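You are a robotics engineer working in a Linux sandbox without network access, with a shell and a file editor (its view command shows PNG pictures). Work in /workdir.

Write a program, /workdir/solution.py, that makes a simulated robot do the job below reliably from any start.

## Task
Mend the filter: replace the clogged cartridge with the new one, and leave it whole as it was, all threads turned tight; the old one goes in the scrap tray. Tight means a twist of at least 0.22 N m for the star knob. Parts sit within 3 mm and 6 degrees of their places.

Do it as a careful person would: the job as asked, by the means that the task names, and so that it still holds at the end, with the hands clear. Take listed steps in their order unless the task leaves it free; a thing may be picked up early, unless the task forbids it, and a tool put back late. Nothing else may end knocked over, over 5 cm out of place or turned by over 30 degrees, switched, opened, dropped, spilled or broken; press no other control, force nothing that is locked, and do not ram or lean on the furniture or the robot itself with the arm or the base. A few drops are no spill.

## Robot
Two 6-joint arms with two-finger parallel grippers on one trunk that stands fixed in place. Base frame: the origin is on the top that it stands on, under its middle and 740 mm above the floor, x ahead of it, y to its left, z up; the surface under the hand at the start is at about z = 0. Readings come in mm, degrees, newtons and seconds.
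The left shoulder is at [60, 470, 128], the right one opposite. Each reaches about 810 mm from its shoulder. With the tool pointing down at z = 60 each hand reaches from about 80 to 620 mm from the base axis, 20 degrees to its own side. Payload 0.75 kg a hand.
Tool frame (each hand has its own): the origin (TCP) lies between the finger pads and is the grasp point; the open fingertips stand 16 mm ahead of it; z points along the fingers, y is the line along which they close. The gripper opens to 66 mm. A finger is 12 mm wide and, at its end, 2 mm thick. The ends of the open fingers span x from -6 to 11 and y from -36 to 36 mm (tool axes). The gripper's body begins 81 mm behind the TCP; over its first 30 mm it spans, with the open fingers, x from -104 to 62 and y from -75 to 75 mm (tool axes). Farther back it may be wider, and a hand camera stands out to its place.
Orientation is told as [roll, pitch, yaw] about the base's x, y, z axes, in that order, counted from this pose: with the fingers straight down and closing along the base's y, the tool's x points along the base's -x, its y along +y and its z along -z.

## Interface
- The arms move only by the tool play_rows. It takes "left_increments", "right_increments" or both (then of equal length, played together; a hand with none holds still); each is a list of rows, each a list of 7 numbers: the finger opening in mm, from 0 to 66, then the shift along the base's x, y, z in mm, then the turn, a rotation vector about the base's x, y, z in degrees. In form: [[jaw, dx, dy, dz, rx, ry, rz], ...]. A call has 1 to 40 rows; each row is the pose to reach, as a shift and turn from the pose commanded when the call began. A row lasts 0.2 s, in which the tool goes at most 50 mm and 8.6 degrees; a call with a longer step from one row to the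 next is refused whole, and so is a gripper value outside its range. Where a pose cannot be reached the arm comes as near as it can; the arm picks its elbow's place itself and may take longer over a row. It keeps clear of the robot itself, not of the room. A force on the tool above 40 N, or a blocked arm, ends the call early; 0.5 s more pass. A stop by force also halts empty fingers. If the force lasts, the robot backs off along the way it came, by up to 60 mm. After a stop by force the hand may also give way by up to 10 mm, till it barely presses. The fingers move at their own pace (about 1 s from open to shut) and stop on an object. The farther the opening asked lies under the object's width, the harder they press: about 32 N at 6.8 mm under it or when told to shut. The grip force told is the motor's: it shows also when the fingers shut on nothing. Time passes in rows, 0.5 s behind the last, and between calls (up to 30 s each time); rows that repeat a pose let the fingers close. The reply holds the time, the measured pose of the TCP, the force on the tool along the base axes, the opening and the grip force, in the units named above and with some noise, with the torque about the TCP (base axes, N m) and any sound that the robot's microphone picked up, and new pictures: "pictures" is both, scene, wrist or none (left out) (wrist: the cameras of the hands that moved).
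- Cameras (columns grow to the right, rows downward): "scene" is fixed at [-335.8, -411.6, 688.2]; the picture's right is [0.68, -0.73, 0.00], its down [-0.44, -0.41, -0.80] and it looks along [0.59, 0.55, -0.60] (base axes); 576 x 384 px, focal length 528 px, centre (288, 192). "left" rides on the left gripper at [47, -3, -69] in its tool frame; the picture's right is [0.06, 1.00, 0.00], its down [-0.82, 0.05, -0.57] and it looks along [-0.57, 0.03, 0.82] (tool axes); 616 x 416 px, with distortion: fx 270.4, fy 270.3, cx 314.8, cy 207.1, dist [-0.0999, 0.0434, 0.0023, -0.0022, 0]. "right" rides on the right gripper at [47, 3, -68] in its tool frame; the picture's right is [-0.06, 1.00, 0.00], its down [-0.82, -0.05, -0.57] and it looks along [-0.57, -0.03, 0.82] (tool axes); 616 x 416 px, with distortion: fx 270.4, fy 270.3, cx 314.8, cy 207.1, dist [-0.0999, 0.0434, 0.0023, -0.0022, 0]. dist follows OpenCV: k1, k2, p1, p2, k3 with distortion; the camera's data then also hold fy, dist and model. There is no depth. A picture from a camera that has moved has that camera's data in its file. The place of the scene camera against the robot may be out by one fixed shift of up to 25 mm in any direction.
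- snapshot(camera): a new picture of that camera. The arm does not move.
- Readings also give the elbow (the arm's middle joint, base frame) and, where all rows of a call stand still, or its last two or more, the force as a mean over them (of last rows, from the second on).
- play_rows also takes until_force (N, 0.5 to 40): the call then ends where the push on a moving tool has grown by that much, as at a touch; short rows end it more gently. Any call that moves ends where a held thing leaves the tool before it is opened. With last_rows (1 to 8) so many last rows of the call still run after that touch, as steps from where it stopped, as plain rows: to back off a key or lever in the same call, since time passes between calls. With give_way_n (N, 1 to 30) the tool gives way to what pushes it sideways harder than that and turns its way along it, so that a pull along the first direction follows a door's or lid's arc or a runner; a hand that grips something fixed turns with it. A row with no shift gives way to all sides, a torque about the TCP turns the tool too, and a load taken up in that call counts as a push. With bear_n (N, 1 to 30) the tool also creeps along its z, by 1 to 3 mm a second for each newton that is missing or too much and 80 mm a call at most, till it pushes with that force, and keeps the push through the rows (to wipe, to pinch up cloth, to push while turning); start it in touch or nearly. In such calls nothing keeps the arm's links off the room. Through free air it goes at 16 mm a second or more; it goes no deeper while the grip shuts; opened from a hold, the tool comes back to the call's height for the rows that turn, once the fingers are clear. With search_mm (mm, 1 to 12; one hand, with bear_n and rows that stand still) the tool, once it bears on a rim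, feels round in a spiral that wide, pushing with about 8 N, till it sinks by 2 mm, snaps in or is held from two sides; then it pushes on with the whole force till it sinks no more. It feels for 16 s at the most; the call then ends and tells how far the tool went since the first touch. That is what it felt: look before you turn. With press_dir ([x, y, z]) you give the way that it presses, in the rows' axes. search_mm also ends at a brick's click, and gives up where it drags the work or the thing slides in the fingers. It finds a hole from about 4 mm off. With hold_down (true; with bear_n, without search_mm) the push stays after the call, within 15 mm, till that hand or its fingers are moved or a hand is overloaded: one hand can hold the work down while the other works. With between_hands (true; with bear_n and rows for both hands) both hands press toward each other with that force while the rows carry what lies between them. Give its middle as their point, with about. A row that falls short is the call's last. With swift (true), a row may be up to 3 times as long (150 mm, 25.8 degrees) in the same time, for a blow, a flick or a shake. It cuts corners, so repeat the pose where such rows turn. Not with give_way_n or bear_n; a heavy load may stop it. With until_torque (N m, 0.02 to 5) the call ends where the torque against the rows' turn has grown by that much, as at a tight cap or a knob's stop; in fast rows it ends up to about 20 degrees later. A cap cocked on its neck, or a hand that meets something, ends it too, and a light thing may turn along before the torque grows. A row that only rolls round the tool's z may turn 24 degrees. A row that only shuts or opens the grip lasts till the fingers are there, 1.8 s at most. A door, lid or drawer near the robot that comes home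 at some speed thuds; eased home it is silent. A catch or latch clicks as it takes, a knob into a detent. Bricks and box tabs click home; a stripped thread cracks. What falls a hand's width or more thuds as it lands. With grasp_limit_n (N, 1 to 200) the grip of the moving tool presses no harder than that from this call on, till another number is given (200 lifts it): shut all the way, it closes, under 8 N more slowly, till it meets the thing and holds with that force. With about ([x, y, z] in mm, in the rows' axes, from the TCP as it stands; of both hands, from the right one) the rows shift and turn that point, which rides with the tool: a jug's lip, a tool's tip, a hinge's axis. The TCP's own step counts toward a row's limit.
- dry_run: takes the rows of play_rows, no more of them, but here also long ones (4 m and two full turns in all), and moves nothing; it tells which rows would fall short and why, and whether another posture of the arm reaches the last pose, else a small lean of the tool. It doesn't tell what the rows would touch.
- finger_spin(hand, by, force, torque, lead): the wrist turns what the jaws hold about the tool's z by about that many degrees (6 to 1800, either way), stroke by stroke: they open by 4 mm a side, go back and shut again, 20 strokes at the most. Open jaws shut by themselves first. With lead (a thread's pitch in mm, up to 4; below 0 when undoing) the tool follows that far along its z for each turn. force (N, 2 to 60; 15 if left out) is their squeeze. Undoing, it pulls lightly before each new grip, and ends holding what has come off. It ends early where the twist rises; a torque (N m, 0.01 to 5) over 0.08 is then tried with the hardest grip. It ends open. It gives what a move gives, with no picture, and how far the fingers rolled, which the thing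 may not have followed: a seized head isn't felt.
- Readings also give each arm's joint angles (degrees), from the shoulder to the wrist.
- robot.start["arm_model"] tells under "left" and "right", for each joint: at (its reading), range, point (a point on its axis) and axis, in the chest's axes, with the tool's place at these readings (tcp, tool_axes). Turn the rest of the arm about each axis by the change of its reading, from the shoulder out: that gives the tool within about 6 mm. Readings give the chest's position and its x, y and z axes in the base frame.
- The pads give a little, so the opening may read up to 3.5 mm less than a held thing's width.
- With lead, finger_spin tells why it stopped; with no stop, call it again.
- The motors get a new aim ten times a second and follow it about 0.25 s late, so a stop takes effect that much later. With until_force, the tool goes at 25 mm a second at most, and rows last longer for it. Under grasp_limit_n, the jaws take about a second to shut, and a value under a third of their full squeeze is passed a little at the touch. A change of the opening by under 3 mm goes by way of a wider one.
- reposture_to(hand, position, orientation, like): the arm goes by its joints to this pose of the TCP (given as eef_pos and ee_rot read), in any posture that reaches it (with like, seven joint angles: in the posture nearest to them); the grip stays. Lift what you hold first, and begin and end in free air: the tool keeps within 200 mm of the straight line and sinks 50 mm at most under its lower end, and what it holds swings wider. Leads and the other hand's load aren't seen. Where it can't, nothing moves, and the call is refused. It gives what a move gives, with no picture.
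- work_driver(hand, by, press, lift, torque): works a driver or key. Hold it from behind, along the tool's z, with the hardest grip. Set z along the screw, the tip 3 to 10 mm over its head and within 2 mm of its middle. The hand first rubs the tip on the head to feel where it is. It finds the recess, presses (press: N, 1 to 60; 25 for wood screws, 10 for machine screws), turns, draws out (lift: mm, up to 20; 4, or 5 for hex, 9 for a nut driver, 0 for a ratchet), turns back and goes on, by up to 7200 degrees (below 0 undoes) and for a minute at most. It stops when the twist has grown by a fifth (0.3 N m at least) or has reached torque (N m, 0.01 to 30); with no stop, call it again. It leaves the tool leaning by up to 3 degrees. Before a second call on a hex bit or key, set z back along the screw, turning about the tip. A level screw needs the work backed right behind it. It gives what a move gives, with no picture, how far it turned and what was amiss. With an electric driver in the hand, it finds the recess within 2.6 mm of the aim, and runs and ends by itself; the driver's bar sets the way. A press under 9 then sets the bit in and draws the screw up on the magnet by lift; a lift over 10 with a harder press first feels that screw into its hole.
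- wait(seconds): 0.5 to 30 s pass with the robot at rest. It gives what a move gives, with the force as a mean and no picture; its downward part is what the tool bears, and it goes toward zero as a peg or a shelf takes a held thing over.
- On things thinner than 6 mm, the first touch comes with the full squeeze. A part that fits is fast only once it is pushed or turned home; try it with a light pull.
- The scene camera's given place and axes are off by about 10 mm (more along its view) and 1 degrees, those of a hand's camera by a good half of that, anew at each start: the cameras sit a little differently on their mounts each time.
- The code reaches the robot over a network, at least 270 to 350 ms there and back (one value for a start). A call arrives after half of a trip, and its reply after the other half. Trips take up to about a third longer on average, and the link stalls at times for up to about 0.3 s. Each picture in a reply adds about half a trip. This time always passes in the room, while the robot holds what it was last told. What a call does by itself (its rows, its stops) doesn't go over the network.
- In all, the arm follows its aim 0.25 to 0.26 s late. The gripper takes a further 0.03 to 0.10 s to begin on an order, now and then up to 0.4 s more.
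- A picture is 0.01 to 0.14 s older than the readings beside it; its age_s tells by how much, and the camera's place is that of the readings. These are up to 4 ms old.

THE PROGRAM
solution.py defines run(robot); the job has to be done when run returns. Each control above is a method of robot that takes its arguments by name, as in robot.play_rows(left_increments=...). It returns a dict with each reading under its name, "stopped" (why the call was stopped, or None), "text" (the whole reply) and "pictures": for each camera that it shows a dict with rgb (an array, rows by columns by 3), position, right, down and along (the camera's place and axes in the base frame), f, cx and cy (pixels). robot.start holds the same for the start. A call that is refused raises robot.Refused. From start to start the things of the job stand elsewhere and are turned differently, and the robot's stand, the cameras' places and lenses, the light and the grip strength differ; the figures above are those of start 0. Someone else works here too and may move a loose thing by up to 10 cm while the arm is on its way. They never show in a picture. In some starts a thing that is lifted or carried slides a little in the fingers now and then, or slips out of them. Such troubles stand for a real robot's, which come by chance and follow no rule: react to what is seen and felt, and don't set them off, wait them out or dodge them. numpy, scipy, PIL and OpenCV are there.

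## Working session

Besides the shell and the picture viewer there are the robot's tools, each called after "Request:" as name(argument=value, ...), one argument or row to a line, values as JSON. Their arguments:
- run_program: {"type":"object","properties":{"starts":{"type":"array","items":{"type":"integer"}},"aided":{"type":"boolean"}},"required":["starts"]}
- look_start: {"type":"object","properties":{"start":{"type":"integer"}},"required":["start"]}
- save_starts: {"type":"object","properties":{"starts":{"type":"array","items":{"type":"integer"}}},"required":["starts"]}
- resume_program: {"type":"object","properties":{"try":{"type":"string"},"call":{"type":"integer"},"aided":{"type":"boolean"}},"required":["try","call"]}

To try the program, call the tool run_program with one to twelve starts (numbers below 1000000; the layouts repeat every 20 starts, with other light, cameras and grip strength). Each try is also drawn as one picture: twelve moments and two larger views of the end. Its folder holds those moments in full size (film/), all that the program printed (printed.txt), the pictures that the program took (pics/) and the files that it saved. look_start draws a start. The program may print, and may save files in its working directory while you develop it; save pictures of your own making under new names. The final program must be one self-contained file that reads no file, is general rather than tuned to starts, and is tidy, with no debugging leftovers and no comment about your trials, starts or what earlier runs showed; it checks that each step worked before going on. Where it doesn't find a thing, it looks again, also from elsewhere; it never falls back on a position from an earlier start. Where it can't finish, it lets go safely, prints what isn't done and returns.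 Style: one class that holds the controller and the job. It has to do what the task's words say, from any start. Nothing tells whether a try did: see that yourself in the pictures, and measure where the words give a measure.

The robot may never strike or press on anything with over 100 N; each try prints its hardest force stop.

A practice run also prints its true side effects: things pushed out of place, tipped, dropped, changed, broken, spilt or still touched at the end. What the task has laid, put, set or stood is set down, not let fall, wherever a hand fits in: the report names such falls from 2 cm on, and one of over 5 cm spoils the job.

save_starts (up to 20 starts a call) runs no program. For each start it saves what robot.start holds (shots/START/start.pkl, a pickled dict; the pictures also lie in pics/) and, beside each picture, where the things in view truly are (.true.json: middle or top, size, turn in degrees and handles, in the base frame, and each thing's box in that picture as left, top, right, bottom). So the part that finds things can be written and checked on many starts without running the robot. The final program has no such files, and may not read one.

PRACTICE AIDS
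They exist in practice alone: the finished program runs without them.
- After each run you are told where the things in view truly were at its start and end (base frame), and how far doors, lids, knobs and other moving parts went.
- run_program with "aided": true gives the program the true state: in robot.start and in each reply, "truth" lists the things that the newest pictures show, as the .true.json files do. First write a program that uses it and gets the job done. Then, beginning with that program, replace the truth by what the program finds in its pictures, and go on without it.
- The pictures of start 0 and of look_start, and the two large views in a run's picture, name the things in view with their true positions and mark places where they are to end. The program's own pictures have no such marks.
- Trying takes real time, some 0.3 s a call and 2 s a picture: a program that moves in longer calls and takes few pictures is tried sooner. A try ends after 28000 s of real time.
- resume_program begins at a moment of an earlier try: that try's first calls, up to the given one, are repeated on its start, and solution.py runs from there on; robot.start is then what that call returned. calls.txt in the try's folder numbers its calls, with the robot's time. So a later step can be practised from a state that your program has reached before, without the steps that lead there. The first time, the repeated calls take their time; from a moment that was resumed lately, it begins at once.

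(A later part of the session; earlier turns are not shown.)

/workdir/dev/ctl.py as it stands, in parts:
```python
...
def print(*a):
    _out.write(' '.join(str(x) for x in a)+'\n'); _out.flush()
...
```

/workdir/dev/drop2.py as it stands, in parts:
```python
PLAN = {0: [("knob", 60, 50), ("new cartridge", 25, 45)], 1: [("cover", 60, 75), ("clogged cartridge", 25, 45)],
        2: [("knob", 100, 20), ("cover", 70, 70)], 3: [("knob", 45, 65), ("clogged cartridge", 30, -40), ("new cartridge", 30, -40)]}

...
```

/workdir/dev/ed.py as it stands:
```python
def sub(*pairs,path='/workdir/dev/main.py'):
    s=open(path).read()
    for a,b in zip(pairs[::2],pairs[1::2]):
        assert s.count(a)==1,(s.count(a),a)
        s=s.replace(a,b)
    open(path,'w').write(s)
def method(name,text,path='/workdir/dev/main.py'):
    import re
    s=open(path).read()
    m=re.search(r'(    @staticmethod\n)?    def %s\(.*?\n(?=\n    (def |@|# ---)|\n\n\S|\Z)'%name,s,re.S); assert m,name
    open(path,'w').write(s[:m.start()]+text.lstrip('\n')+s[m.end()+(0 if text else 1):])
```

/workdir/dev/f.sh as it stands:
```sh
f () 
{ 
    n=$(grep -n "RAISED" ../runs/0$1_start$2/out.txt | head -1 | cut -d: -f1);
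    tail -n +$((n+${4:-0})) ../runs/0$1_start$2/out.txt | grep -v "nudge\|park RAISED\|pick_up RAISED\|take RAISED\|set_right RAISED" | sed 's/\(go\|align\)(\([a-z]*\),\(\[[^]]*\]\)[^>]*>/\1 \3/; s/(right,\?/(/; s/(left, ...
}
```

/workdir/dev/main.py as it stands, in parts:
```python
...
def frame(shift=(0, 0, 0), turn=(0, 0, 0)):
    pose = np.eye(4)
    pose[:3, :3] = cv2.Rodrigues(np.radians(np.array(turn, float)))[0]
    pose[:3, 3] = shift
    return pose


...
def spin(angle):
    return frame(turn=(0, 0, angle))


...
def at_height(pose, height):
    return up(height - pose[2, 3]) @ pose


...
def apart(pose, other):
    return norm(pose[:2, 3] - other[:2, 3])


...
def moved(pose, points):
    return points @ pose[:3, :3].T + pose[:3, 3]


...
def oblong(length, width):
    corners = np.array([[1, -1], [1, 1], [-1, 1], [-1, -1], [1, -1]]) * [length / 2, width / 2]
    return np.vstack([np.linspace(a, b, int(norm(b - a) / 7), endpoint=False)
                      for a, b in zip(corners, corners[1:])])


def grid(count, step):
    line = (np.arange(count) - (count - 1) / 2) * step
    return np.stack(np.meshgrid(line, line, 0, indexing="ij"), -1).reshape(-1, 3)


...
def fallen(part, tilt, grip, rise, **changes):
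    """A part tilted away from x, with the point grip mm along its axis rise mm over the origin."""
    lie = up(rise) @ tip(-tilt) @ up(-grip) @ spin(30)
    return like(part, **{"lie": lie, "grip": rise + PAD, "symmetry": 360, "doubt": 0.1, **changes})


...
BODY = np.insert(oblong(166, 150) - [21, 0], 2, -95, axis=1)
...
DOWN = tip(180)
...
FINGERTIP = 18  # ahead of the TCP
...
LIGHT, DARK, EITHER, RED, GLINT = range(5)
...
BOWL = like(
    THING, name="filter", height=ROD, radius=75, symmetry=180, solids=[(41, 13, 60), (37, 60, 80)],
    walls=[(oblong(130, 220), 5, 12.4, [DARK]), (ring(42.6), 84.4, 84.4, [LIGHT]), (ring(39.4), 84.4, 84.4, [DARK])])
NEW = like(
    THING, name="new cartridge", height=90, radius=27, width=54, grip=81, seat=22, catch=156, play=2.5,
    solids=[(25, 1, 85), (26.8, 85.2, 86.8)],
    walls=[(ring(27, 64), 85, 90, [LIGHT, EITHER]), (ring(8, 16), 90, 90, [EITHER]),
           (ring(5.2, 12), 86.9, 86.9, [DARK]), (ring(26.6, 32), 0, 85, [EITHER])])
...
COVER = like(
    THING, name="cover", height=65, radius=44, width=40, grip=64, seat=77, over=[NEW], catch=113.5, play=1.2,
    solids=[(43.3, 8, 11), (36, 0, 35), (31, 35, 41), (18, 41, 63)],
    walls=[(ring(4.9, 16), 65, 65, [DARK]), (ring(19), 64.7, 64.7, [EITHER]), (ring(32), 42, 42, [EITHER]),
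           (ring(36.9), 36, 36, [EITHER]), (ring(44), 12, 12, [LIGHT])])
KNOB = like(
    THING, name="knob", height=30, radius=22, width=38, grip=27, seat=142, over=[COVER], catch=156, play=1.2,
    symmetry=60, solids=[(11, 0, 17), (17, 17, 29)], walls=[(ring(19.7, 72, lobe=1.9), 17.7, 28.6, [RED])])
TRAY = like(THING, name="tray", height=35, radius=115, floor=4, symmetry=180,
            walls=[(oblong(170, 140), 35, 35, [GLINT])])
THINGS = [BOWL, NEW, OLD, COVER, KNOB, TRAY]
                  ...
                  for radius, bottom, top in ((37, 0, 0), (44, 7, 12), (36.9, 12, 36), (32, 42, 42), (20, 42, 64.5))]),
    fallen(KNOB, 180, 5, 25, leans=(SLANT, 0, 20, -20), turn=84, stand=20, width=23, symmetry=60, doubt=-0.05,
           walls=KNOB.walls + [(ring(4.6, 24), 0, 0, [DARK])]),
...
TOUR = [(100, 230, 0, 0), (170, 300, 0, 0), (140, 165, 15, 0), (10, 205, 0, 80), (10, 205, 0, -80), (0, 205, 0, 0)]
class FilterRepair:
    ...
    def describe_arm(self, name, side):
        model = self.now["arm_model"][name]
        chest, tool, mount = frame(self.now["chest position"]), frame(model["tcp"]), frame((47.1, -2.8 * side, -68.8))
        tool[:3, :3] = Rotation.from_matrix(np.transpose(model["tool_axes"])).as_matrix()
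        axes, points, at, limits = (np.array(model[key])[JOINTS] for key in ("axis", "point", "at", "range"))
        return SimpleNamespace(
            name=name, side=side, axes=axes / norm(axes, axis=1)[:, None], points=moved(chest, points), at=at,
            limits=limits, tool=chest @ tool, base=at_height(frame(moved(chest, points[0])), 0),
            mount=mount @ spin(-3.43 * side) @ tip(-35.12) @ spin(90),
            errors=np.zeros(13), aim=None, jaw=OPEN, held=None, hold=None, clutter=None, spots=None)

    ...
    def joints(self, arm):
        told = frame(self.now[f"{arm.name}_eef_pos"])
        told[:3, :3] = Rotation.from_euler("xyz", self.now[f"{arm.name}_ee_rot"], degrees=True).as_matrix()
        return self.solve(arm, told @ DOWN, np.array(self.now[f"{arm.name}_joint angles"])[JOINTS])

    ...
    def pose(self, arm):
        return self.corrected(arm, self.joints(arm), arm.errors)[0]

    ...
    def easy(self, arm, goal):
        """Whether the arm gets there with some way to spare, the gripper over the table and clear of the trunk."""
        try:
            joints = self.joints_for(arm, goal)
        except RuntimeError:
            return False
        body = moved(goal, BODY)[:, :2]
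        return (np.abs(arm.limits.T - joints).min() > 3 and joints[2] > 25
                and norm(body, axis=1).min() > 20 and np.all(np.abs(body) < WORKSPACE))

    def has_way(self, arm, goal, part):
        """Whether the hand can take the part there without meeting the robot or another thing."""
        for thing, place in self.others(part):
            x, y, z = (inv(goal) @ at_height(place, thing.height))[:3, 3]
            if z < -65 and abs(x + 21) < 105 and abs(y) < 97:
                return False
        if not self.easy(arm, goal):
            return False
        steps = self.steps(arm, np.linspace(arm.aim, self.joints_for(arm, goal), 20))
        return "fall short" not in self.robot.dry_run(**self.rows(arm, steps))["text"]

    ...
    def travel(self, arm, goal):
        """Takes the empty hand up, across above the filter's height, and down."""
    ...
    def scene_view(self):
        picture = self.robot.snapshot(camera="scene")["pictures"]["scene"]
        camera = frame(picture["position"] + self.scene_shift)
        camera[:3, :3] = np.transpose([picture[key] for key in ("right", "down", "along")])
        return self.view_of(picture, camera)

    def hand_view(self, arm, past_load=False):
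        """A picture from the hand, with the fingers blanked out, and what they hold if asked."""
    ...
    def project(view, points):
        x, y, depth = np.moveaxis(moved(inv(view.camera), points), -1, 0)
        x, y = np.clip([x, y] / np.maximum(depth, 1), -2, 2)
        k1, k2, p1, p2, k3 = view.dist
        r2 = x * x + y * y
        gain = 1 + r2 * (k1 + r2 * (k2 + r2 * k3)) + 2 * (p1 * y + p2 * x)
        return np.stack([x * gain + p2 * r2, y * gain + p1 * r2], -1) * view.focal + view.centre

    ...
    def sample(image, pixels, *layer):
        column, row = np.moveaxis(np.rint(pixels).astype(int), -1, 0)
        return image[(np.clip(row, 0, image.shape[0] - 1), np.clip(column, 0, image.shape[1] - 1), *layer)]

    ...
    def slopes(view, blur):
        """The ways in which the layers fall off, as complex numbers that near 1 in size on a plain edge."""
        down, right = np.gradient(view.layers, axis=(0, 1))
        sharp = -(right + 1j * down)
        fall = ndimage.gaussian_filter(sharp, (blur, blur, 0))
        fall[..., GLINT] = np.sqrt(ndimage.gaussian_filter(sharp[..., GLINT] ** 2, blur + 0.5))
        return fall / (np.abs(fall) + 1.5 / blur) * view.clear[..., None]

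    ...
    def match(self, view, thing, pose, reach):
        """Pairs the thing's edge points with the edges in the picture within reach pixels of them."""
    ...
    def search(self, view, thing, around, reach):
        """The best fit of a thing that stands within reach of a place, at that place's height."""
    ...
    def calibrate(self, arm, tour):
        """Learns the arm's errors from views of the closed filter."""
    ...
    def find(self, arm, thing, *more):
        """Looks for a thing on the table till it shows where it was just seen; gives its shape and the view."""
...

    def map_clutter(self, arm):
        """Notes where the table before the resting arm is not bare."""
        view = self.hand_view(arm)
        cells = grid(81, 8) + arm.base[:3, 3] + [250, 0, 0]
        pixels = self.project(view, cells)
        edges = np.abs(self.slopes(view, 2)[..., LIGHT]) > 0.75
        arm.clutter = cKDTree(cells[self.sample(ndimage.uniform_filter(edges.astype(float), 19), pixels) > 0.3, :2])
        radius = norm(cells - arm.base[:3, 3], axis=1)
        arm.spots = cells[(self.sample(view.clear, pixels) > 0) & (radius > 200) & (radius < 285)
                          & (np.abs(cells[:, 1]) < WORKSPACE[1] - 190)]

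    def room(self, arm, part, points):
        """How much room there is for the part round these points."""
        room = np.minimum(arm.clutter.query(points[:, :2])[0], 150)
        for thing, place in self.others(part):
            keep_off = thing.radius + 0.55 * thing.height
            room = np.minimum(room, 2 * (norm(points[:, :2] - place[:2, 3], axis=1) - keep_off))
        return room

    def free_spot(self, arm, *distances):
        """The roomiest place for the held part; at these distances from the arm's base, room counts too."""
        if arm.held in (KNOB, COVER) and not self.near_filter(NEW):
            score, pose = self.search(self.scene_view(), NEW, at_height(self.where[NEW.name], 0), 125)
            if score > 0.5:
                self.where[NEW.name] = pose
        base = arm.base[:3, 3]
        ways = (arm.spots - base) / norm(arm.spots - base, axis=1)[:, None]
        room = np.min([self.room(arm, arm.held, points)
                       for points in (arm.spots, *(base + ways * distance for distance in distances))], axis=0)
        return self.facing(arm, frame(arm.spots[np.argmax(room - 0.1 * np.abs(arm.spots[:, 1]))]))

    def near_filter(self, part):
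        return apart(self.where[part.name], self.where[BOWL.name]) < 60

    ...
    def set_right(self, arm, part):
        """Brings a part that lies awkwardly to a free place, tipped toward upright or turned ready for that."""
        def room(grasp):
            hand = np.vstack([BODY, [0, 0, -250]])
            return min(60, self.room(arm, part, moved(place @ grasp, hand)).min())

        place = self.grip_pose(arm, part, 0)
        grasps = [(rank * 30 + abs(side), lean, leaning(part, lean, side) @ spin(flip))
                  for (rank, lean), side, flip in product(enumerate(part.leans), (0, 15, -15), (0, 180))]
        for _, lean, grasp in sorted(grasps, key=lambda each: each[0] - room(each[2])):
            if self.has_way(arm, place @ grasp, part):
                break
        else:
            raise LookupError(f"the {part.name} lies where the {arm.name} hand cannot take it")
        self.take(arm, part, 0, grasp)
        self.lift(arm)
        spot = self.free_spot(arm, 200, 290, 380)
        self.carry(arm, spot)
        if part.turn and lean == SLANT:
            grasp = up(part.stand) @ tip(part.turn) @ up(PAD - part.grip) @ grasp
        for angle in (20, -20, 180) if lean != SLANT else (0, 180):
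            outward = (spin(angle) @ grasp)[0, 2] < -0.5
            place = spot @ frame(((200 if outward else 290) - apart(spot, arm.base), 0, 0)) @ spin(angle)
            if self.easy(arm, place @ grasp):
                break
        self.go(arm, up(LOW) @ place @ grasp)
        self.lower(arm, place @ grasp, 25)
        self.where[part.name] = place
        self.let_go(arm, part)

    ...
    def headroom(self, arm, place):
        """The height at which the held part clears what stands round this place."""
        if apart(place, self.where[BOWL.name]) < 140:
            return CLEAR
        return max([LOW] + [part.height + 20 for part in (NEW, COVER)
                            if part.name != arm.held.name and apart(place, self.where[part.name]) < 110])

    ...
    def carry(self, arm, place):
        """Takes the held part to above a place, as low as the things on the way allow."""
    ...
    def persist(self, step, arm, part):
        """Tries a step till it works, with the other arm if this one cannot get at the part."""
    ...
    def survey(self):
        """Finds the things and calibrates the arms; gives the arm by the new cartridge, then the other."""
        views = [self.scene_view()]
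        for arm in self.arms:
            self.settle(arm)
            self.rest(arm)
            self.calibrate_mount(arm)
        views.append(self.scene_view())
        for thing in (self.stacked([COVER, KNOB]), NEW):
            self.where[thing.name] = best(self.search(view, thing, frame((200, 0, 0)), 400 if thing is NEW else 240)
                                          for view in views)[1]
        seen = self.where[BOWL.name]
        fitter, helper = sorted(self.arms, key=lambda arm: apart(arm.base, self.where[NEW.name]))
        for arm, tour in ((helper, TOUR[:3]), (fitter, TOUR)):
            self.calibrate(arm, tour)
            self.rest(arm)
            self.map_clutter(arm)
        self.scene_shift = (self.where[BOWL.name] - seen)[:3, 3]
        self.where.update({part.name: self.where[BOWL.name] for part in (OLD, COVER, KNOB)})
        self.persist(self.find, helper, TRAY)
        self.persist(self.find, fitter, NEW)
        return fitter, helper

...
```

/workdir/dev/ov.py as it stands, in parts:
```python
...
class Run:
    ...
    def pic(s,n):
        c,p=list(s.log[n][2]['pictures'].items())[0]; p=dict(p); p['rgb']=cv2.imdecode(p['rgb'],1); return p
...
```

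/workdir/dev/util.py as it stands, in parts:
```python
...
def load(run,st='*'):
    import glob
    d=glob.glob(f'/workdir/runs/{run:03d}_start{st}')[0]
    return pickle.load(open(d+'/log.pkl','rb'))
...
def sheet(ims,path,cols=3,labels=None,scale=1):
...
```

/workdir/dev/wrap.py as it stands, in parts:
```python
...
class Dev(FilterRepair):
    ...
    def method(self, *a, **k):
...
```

```bash
cd /workdir/dev; python - <<'E'
import numpy as np
np.set_printoptions(linewidth=200,suppress=True)
A=np.load('/tmp/A.npy'); A=A[(A[:,1]>155)&(A[:,1]<320)]
print('r ang z lean side roll j1..j6 rbody rwrist dwrist dtcp')
print(A[A[:,0]>0][:,1:].round().astype(int))
G=A[A[:,0]==0]; print(G[np.argsort(-G[:,9])][:22,1:].round().astype(int))
E
cat mv.py; for r in 17 18 20; do python mv.py $r; done | head -40
```

```text
r ang z lean side roll j1..j6 rbody rwrist dwrist dtcp
[[ 225   14   66   52   17   44  -25  -28  170   87   45 -163   93   95  109  233]
 [ 175   -4   35   17    4   62  -11  -34  162   10   36  -76   63  119  154  199]
 [ 178   65  100   57    7   82    1  -71  175   60   68 -172   57   27   84  180]
 [ 194    4   41   32   13   64  -22  -34  167   49   34 -132   77  101  128  212]
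 [ 193   86   73   37   -8   75  108  -49  166  -37   36  -26   67   80  131  200]
 [ 181   79   27   33   -7    0   97  -38  172  -46   24   60   77   79  103  208]
 [ 194   46  106   58   -6  152   87  -67  174  -63   47  -71   45   33   89  195]
 [ 163   44   78   22  -14   97   72  -45  160  -28   56  -53   59  102  165  170]
 [ 226  -11   31   46   -4  132   -2  -25  173 -140   17   16   80   85   95  247]
 [ 155   47   46    3  -23   79   75  -23  154  -25   60  -36   65  165  194  175]
 [ 156   80   56   18   13 -141   55  -41  162   25   52   99   26  107  156  172]
 [ 219  -16   52   41    0  154  -16  -38  169    5    7 -160   66   88  116  232]
 [ 162   -6   30  -12   19 -117  -24  -10  147   16   61   91  100  212  229  189]
 [ 157   92   89   50   16 -166   13  -54  172   52   80   61    8   58  102  162]
 [ 183  -26   48   32  -29  177   21  -22  163  -54   56  -84   33  131  148  200]
 [ 186  -29   31   28  -11   27   -7  -34  167  -43   31   32   82  100  126  210]
 [ 192   17  100   44   -1 -165   21  -61  167   -7   31  174   48   54  128  194]
 [ 172  -15   34    4    2  -84  -17  -25  155    3   46   79   89  158  190  196]
 [ 174  -11   89   56  -18  161   64  -46  174  -61   75  -46   22   62   91  178]
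 [ 224   97  112   56    4 -153   84  -55  170   55   18   92   75   61  114  225]
 [ 158  -27   78   50   16  -34 -106  -52  174   53   77  -74   45   55   92  166]
 [ 213   81  102   65  -15    6  135  -40  175  -84   60  116   96   66   87  214]
 [ 209   62   74   50    1   75   57  -52  174   30    9 -107   85   55   92  216]
 [ 164    6   47   25   -8   99   25  -45  166  -24   40  -62   57   86  131  183]
 [ 180    9   91   52   13 -100  -50  -56  172   60   64    5   58   54  100  184]
 [ 209   48   47   34    8   56   33  -36  166   43   23 -109   80  101  131  224]
 [ 199   41   36   34   12   43   16  -33  168   57   30 -119   66   98  120  219]
 [ 171   31   39   27   16 -121   -3  -35  166   43   44   52   58  102  130  193]
 [ 162   53   59   24   24  -59   10  -34  162   40   59  -12   44  118  153  176]
 [ 255   -5   30   43   -3  163    0  -18  167 -149   13  -10  106  119  129  273]]
[[ 219   70   84   64   16  -29   20  -28  176   94   58 -108  106   71   81  223]
 [ 233   35   45   52    0   18   33  -27  175   -4  -20  -15  115   75   85  247]
 [ 213   34   83   65  -21  -20   92  -21  174  -86   66  160   82   86   92  218]
 [ 189  -24  110   54    0   -2  -22  -73  172   -3   27    5   75   26  102  190]
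 [ 218   37   89   51   -1  -44   40  -52  171  -17   11   62   84   63  108  221]
 [ 230   20  130   63   -5   54   40  -56  171  -77   24   32  101   56  108  230]
 [ 170   -7  105   48   -1    6    5  -76  170  -17   40   16   58   21  112  172]
 [ 290   12   41   64   -7  -76   24    3  170   22  -57   69  171  114  114  302]
 [ 191   77   96   46    1   69   71  -63  169   12   29  -84   66   47  117  194]
 [ 203   -5  107   50    3    3  -18  -61  169   31   27  -39   90   52  119  204]
 [ 181   78   94   43   -6  -61  102  -62  168  -34   42  107   54   51  123  184]
 [ 299   36   61   64   11 -114   19   -4  167  144   50  -49  180  128  129  307]
 [ 187   27   49   32   18  -17   -8  -34  166   50   44  -59   87  106  135  203]
 [ 172   16  124   49  -18   63   82  -56  165  -53   77   26   37   69  139  172]
 [ 264   35   63   52   18  -42    6  -17  165  101   40  -84  144  130  140  272]
 [ 299   76   95   60   -2   89   79  -23  164 -168   22   81  179  125  142  301]
 [ 311   63   33   58    4   46   58    1  164  -12  -43  -40  179  142  142  325]
 [ 182  -12   95   36   -5   68    3  -58  164  -21   42  -39   54   66  144  185]
 [ 306   24  106   65    8   75   12  -21  164  -38  -32  -47  187  129  144  306]
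 [ 253   97  122   57   13   13   70  -40  164   80   35 -108  127  102  144  253]
 [ 215   -3   69   38  -14  -66   24  -36  164  -54   37  137   97  109  144  223]
 [ 292   76   39   50   -2   88   79  -11  163 -168   22   83  170  139  145  305]]
from ov import *
import re
for d in sorted(glob.glob(f'/workdir/runs/{int(sys.argv[1]):03d}_start*')):
    st=d.split('start')[1]; R=Run(int(sys.argv[1]),st); ph={}
    for l in open(d+'/out.txt'):
        m=re.match(r'#\s*(\d+)\s+\d+s\s+(unscrew|tighten|park|scrap|install)\(\w+,?(\w*)',l)
        if m: ph[int(m[1])]=m[2][:4]+m[3][:3]
    out=[];last={}
    for i,(n,k,o) in enumerate(R.log):
        for t in (o.get('truth') or []) if o['pictures'] else []:
            nm=t['name']
            if nm in('oil filter bowl','scrap tray','oil filter leaflet') or nm in('star knob','filter cover','new cartridge') and t['foot_top_z'][0]<1:
                c=np.r_[t['centre'][:2],t['yaw']]
                if nm in last and np.abs(c-last[nm]).max()>(0.5 if 'bowl' in nm else 4): out.append(f"#{i}{ph[max([x for x in ph if x<i] or [min(ph)])]}:{'' if 'bowl' in nm else nm}{(c-last[nm]).astype(int).tolist()}".replace(', ',','))
                last[nm]=c
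    print(st,' '.join(out)[:700])
20 
21 #224instcov:filter cover[67,-29,3]
22 
23 
24 
25 #166scraclo:[0,3,0] #252instcov:filter cover[-24,-7,-5]
26 #255instkno:star knob[44,-88,14]
27 #147parkcov:star knob[1,-13,-16] #274instkno:star knob[-65,9,-2]
28 #51unsc:[1,-1,0] #191instnew:new cartridge[-53,-7,1] #302tigh:[-1,0,0]
29 
30 #178scraclo:[-1,7,4] #218instnew:new cartridge[58,47,1] #340tigh:[1,-1,-1] #361tigh:[1,0,-1]
31 
32 #185instnew:new cartridge[-55,29,-1] #207instnew:new cartridge[-6,0,7]
33 #255instkno:star knob[-22,-93,-3]
34 #230instcov:filter cover[-66,30,0]
35 
36 #170scraclo:filter cover[3,-20,-4] #244instcov:filter cover[65,-34,1]
37 
38 #257instkno:star knob[22,91,0]
39 
40 #192instnew:new cartridge[-64,-58,3]
41 
42 
43 
44 
45 #267instkno:star knob[-65,24,3]
46 
47 
48 #139parkcov:oil filter leaflet[6,1,2] #229instcov:filter cover[-91,-43,-1]
49 #63unsc:[1,-1,-1]
50 #343tigh:[0,-1,0]
51 
52 #225instcov:filter cover[34,51,-3] #249instcov:filter cover[-16,-68,-7] #268instcov:filter cover[-39,-228,-40] #287instcov:filter cover[-27,-62,-10]
53 
54 #240instcov:filter cover[-6,-9,3] #244instcov:filter cover[69,2,-7]
55 
```

```bash
cd /workdir/dev; cat > t20.py <<'E'
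from ov import *
ims=[];L=[]
run=int(sys.argv[1])
for d in sorted(glob.glob(f'/workdir/runs/{run:03d}_start*')):
    st=d.split('start')[1]; R=Run(run,st); j=R.j
    im=np.full((350,700,3),255,np.uint8); P=lambda p:(np.array(p)[...,1::-1]*-.5+[350,330]).astype(np.int32)
    n0,state=R.states[2 if run>21 else 0]
    for a,b in zip(j.arms,state['arms']): a.errors,a.mount=b.errors,b.mount
    import re
    for l in open(d+'/out.txt'):
        m=re.match(r'#\s*(\d+).*map_\w+\((\w+)',l)
        if m:
            n=int(m[1])+1; arm=j.arms[m[2]=='right']; j.now=R.log[n-1][2]
            j.robot.snapshot=lambda camera:{'pictures':{camera:R.pic(n)}}; j.map_clutter(arm)
            for p in P(arm.clutter.data): cv2.circle(im,tuple(p),2,(150,150,150),-1)
            for p in P(arm.spots): cv2.circle(im,tuple(p),1,(0,200,0),-1)
    T={}
    for nm,k,o in R.log:
        for t in (o.get('truth') or []): T.setdefault(t['name'],t)
    last={}
    for nm,k,o in R.log:
        if nm=='play_rows':
            for arm in j.arms:
                if f'{arm.name}_increments' in k:
                    j.now=o; p=j.pose(arm)
                    if p[2,3]<185: cv2.polylines(im,[P(moved(p,BODY))],True,(150,150,255),1)
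    for nm,t in T.items():
        if 'centre' in t: cv2.polylines(im,[P(moved(frame(t['centre'])@spin(t['yaw']),np.insert(oblong(*t['size'][:2]),2,0,axis=1)))],True,(255,0,0),1)
    if 'oil filter leaflet' in T and not L: print(T['oil filter leaflet'])
    ims.append(im);L.append(st)
sheet(ims,'/tmp/a.png',3,L)
E
python t20.py 20
```

```text
{'name': 'oil filter leaflet', 'centre': [-172.0, 52.0, 133.0], 'size': [420.0, 193.0, 265.0], 'yaw': 89.0, 'tilt': 0, 'foot_top_z': [0.0, 265.0]}
```

View /tmp/a.png

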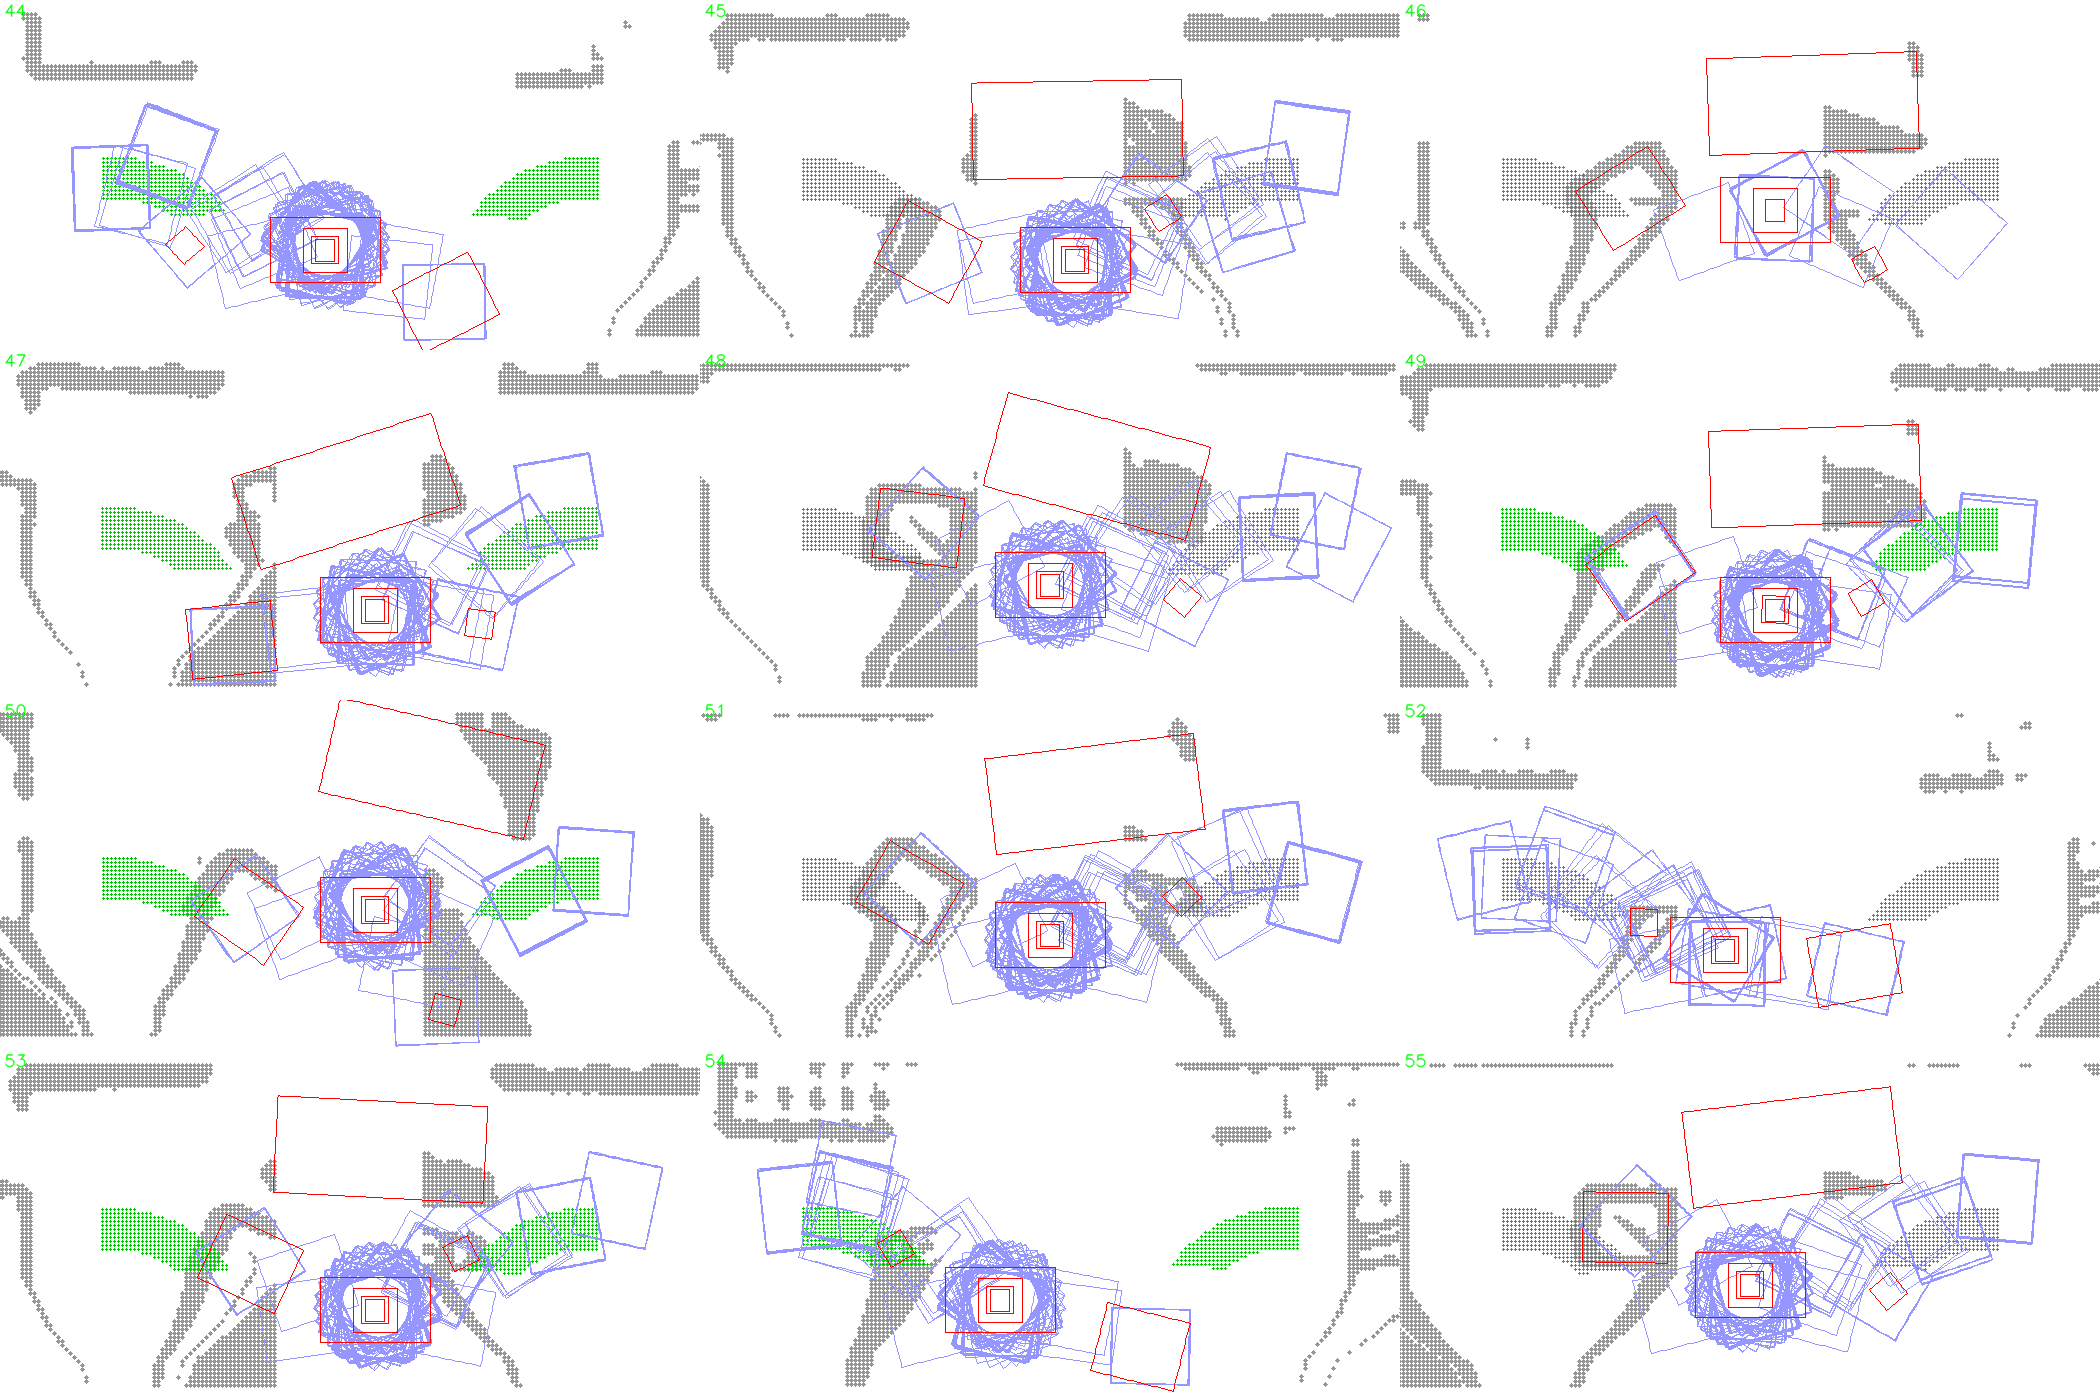

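```bash
cd /workdir/dev; cat > e32.py <<'E'
from ed import *
method('rest','''
    def rest(self, arm, inward=0):
        self.travel(arm, arm.base @ spin(-arm.side * inward) @ frame((220, 0, 290)) @ DOWN)
''')
method('map_clutter','''
    def map_clutter(self, arm):
        """Notes where the table before the arm is neither bare nor taken by a thing of the job."""
        cells = grid(121, 8) + arm.base[:3, 3] + [250, 0, 0]
        busy = np.zeros(len(cells), bool)
        for inward in (40, 0):
            self.rest(arm, inward)
            view = self.hand_view(arm)
            edges = np.abs(self.slopes(view, 2)[..., LIGHT]) > 0.75
            density = ndimage.uniform_filter(edges.astype(float), 19) * view.clear
            busy |= self.sample(density, self.project(view, cells)) > 0.3
        for thing, place in self.others():
            busy &= norm(cells[:, :2] - place[:2, 3], axis=1) > thing.radius + 30 + 0.4 * thing.height
        arm.clutter = cKDTree(cells[busy & (cells[:, 0] > 150), :2])
''')
method('others','''
    def others(self, *things):
        """The things besides these whose places are known, with those places."""
        names = self.where.keys() - {thing.name for thing in things}
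        return [(thing, self.where[thing.name]) for thing in THINGS if thing.name in names]
''')
method('free_spot','''
    def free_spot(self, arm, *distances):
        """The roomiest place for the held part; at these distances from the arm's base, room counts too."""
        def merit(spot):
            line = [(distance - apart(spot, arm.base), 0, 0) for distance in distances]
            return self.room(arm, arm.held, moved(spot, np.array([(0, 0, 0), *line]))).min() - 0.1 * abs(spot[1, 3])

        if arm.held.name in (KNOB.name, COVER.name) and not self.near_filter(NEW):
            score, pose = self.search(self.scene_view(), NEW, at_height(self.where[NEW.name], 0), 125)
            if score > 0.5:
                self.where[NEW.name] = pose
        return max((arm.base @ spin(-arm.side * inward) @ frame((radius, 0, 0))
                    for inward in range(-9, 50, 3) for radius in range(215, 290, 10)), key=merit)
''')
sub('''            if z < -65 and abs(x + 21) < 105 and abs(y) < 97:
                return False
''','''            by_body = z < -65 and abs(x + 21) < 105 and abs(y) < 97
            by_finger = z < FINGERTIP and abs(x) < 45 and 30 < abs(y) < 75 - 0.45 * z
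            if by_body or by_finger:
                return False
''',
'''        return (np.abs(arm.limits.T - joints).min() > 3 and joints[2] > 25
''','''        return (np.abs(arm.limits.T - joints).min() > 3 and 25 < joints[2] < 164
''',
'''        if apart(place, self.where[BOWL.name]) < 140:
''','''        if apart(place, self.where[BOWL.name]) < 140 or arm.clutter.query(place[:2, 3])[0] < arm.held.radius + 15:
''',
'fallen(KNOB, 180, 5, 25,','fallen(KNOB, 180, 1, 29,',
'''        spot = self.free_spot(arm, 200, 290, 380)
        self.carry(arm, spot)
''','''        spot = self.free_spot(arm, 200, 290, 380)
        near, far = (spot @ frame((distance - apart(spot, arm.base), 0, 0)) for distance in (200, 295))
        self.carry(arm, far)
''','''            outward = (spin(angle) @ grasp)[0, 2] < -0.5
            place = spot @ frame(((200 if outward else 290) - apart(spot, arm.base), 0, 0)) @ spin(angle)
            if self.easy(arm, place @ grasp):
''','''            place = (near if (spin(angle) @ grasp)[0, 2] < -0.5 else far) @ spin(angle)
            if self.easy(arm, place @ grasp):
''',
'''        for arm, tour in ((helper, TOUR[:3]), (fitter, TOUR)):
            self.calibrate(arm, tour)
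            self.rest(arm)
            self.map_clutter(arm)
        self.scene_shift = (self.where[BOWL.name] - seen)[:3, 3]
''','''        for arm, tour, thing in ((helper, TOUR[:3], TRAY), (fitter, TOUR, NEW)):
            self.calibrate(arm, tour)
            self.scene_shift = (self.where[BOWL.name] - seen)[:3, 3]
            self.find(arm, thing)
            self.map_clutter(arm)
''','''        self.persist(self.find, helper, TRAY)
        self.persist(self.find, fitter, NEW)
''','','clutter=None, spots=None)','clutter=None)')
E
python e32.py; sed -i 's/^PLAN = .*/PLAN = {0: [("knob", 60, 50), ("new cartridge", 25, 45)], 1: [("cover", 30, 65), ("clogged cartridge", 25, 45)],/; s/("cover", 70, 70)/("cover", 30, -62)/' drop2.py; cat main.py wrap.py drop2.py > ../solution.py; python -c "import main"; . ./f.sh; f 22 3 150 | grep -v "^# [0-9]* [0-9]*s \(go\|set_jaws\|ease\|align\)" | head -70
```

```text
# 153 358s recover()
# 157 365s park(cover)
# 157 365s pick_up(cover)
# 157 365s find(cover)
# 159 371s search(cover,[ 337.4 -503.6 0. ]t[-54.9 -5.3]b-175,120) -> (0.06,[ 236.1 -468.5 0.7]t[-0. -0.1]b0) TRUE [ 223. -464. 34.]
# 159 371s search(cover,[ 337.4 -503.6 0. ]t[-54.9 -5.3]b-175,120) -> (0.19,[ 236.2 -461. 0.4]t[ 0. -0.1]b-105) TRUE [ 223. -464. 34.]
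# 159 371s search(cover,[ 337.4 -503.6 0. ]t[-54.9 -5.3]b-175,120) -> (0.25,[ 263.2 -451.6 -0.5]t[-0. -0.]b-173) TRUE [ 223. -464. 34.]
# 160 371s search(cover,[ 190. -260. 0.]t[0. 0.]b0,400) -> (0.19,[ 392.2 -195.1 1.2]t[ 0.1 -0.1]b0) TRUE [ 223. -464. 34.]
# 163 383s search(cover,[ 286.5 -430. 0. ]t[0. 0.]b10,200) -> (0.11,[ 450.4 -251.2 -0.2]t[ 0. -0.]b0) TRUE [ 223. -464. 34.]
# 163 383s search(cover,[ 286.5 -430. 0. ]t[0. 0.]b10,200) -> (0.15,[ 425.7 -234.6 -0.1]t[-0. -0.]b-78) TRUE [ 223. -464. 34.]
# 163 383s search(cover,[ 286.5 -430. 0. ]t[0. 0.]b10,200) -> (0.61,[ 231.7 -480.6 -2.5]t[-0.1 0.2]b112) TRUE [ 223. -464. 34.]
# 165 398s search(cover,[ 231.7 -480.6 0. ]t[-0.1 0.2]b112,200) -> (0.12,[ 148.6 -482.1 0.4]t[-0.1 -0. ]b-0) TRUE [ 223. -464. 34.]
# 165 398s search(cover,[ 231.7 -480.6 0. ]t[-0.1 0.2]b112,200) -> (0.13,[ 153. -493.4 0.3]t[-0.1 0. ]b-70) TRUE [ 223. -464. 34.]
# 165 398s search(cover,[ 231.7 -480.6 0. ]t[-0.1 0.2]b112,200) -> (0.60,[ 232. -480.1 -1.4]t[-0.1 0.2]b111) TRUE [ 223. -464. 34.]
# 167 412s search(cover,[ 232. -480.1 0. ]t[-0.1 0.2]b111,120) -> (0.10,[ 151.1 -483.1 -0.6]t[ 0.2 -0. ]b0) TRUE [ 223. -464. 34.]
# 167 412s search(cover,[ 232. -480.1 0. ]t[-0.1 0.2]b111,120) -> (0.12,[ 163.8 -489.6 -0.7]t[-0. 0.]b-118) TRUE [ 223. -464. 34.]
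# 167 412s search(cover,[ 232. -480.1 0. ]t[-0.1 0.2]b111,120) -> (0.58,[ 232.6 -480.9 -1.4]t[-0.1 0.2]b111) TRUE [ 223. -464. 34.]
# 167 412s set_right(cover)
# 168 412s has_way([ 234.6 -485.9 26.1]t[ 13.8 -35.8]b111,cover) -> True
# 168 412s take(cover,0,[-5.4 0. 27.4]t[-38.3 -0. ]b0)
# 168 412s approach(cover,0,[-5.4 0. 27.4]t[-38.3 -0. ]b0)
# 170 423s search(cover,[ 232.6 -480.9 -1.4]t[-0.1 0.2]b111,10) -> (0.58,[ 232.7 -481.2 0.5]t[-0.1 0.3]b111) TRUE [ 223. -464. 34.]
# 172 429s search(cover,[ 232.7 -481.2 0.5]t[-0.1 0.3]b111,10) -> (0.16,[ 232. -479.7 -0.2]t[-0. 0.1]b110) TRUE [ 224. -461. 33.]
# 172 429s recover()
# 176 440s park(cover)
# 176 440s pick_up(cover)
# 176 440s find(cover)
# 178 445s search(cover,[ 232.7 -481.2 0. ]t[-0.1 0.3]b111,120) -> (0.10,[ 151.2 -479.3 -0.4]t[0. 0.]b0) TRUE [ 223. -461. 33.]
# 178 445s search(cover,[ 232.7 -481.2 0. ]t[-0.1 0.3]b111,120) -> (0.15,[ 164.3 -488. -0.7]t[0.1 0.1]b-140) TRUE [ 223. -461. 33.]
# 178 445s search(cover,[ 232.7 -481.2 0. ]t[-0.1 0.3]b111,120) -> (0.61,[ 234.2 -477.5 -2.5]t[-0.3 0.6]b115) TRUE [ 223. -461. 33.]
# 178 445s set_right(cover)
# 179 445s has_way([ 236.5 -482.3 24.9]t[ 16.2 -34.7]b115,cover) -> True
# 179 445s take(cover,0,[-5.4 0. 27.4]t[-38.3 -0. ]b0)
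# 179 445s approach(cover,0,[-5.4 0. 27.4]t[-38.3 -0. ]b0)
# 181 457s search(cover,[ 234.2 -477.5 -2.5]t[-0.3 0.6]b115,10) -> (0.60,[ 233.8 -478.1 -0.3]t[-0.3 0.8]b114) TRUE [ 223. -461. 33.]
# 183 463s search(cover,[ 233.8 -478.1 -0.3]t[-0.3 0.8]b114,10) -> (0.48,[ 233.4 -477.2 0.2]t[-0.3 0.6]b114) TRUE [ 223. -460. 33.]
# 186 470s free_spot(200,290,380) -> [ 262. -493.9 0. ]t[0. 0.]b-7
# 189 483s lower([ 341.2 -503.3 70.2]t[-48.3 5.7]b173,25)
# 194 494s let_go(cover)
# 198 500s find(cover)
# 201 508s search(cover,[ 348. -504.1 0. ]t[0. 0.]b173,120) -> (0.74,[ 335.7 -499.6 1.8]t[-0.1 -0.4]b1) TRUE [ 334. -503. 33.]
# 203 510s search(cover,[ 335.7 -499.6 0. ]t[-0.1 -0.4]b1,120) -> (0.74,[ 335.9 -499.7 1.9]t[ 0. -0.3]b1) TRUE [ 334. -503. 33.]
# 204 510s has_way([ 335.9 -499.7 65.9]t[-0. 0.]b174,cover) -> True
# 204 510s take(cover,0,[ 0. 0. 64.]t[-0. -0.]b180)
# 204 510s approach(cover,0,[ 0. 0. 64.]t[-0. -0.]b180)
# 207 516s search(cover,[ 335.9 -499.7 1.9]t[ 0. -0.3]b1,10) -> (0.76,[ 336.2 -500.3 2.2]t[-0.2 -0.3]b0) TRUE [ 334. -503. 33.]
# 209 519s search(cover,[ 336.2 -500.3 2.2]t[-0.2 -0.3]b0,10) -> (0.73,[ 336.1 -500.9 2.2]t[-0.2 -0.3]b5) TRUE [ 334. -503. 33.]
# 214 527s check_hold() -> [ 335.8 -501.1 49.3]t[-0. -0.3]b-6 TRUE [ 334. -504. 80.] sc 0.66 hold [-1.2 0.2 63. ]t[-0.5 0.3]b-180 F[ 0.8 0.3 -5. ]
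# 215 527s search(new cartridge,[ 215.7 -237.3 0. ]t[-0.1 -0.1]b-0,125) -> (0.62,[ 215.3 -237.5 -0.2]t[-0.1 -0. ]b-2) TRUE [ 213. -242. 45.]
# 215 527s free_spot() -> [ 262. -485.9 0. ]t[0. 0.]b-5
# 216 531s set_down([ 262. -485.9 0. ]t[0. 0.]b-5)
# 218 534s check_hold() -> [ 262.1 -485.6 24.5]t[-0.3 0. ]b-5 TRUE [ 260. -488. 55.] sc 0.65 hold [-1.3 0.2 62.9]t[-0.6 0.3]b-180 F[0.1 0.8 0.7]
# 218 534s lower([ 261.4 -485.7 63. ]t[0.6 0.3]b175,24.54)
# 223 543s let_go(cover)
# 227 550s persist(fn,left,clogged cartridge)
# 228 553s scrap(clogged cartridge)
# 228 553s find(tray)
# 231 559s search(tray,[296.8 235.4 0. ]t[0.1 0.4]b94,120) -> (0.49,[294.9 236. 0.2]t[0. 0.1]b94) TRUE [289. 230. 18.]
# 231 559s search(tray,[296.8 235.4 0. ]t[0.1 0.4]b94,120) -> (0.68,[296.9 235.2 -5. ]t[0.2 0.4]b94) TRUE [289. 230. 18.]
# 231 559s pick_up(clogged cartridge)
# 231 559s in_filter(clogged cartridge)
# 231 559s find(filter,filter)
# 233 565s search(filter,[187.8 0.8 0. ]t[0. 0.]b0,120) -> (0.62,[200.4 5.6 0.1]t[-0. -0.3]b1) TRUE [190. 0. 78.]
# 233 565s search(filter,[187.8 0.8 0. ]t[0. 0.]b0,120) -> (0.66,[200.4 5.6 0.1]t[-0.1 -0.2]b1) TRUE [190. 0. 78.]
# 235 568s search(filter,[200.4 5.6 0. ]t[-0.1 -0.2]b1,120) -> (0.64,[200.3 5.4 0.3]t[-0. -0.3]b1) TRUE [190. 0. 78.]
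# 235 568s search(filter,[200.4 5.6 0. ]t[-0.1 -0.2]b1,120) -> (0.67,[200.3 5.3 0.2]t[-0.1 -0.2]b1) TRUE [190. 0. 78.]
# 235 568s search(clogged cartridge,[200.3 5.2 22.2]t[-0.1 -0.2]b1,10) -> (0.59,[200.3 5.3 22.6]t[ 0. -0.5]b-2) TRUE [190. 0. 67.]
# 235 568s locate_rod((clogged cartridge)) -> 0.72 [200.2 4.9 0.1]t[0. 0.]b1 TRUE [190. 0. 78.]
# 236 568s has_way([200.3 5.3 106.6]t[-0. 0.]b107,clogged cartridge) -> True
# 236 568s take(clogged cartridge,0,[ 0. 0. 84.]t[-0. -0.]b180)
```

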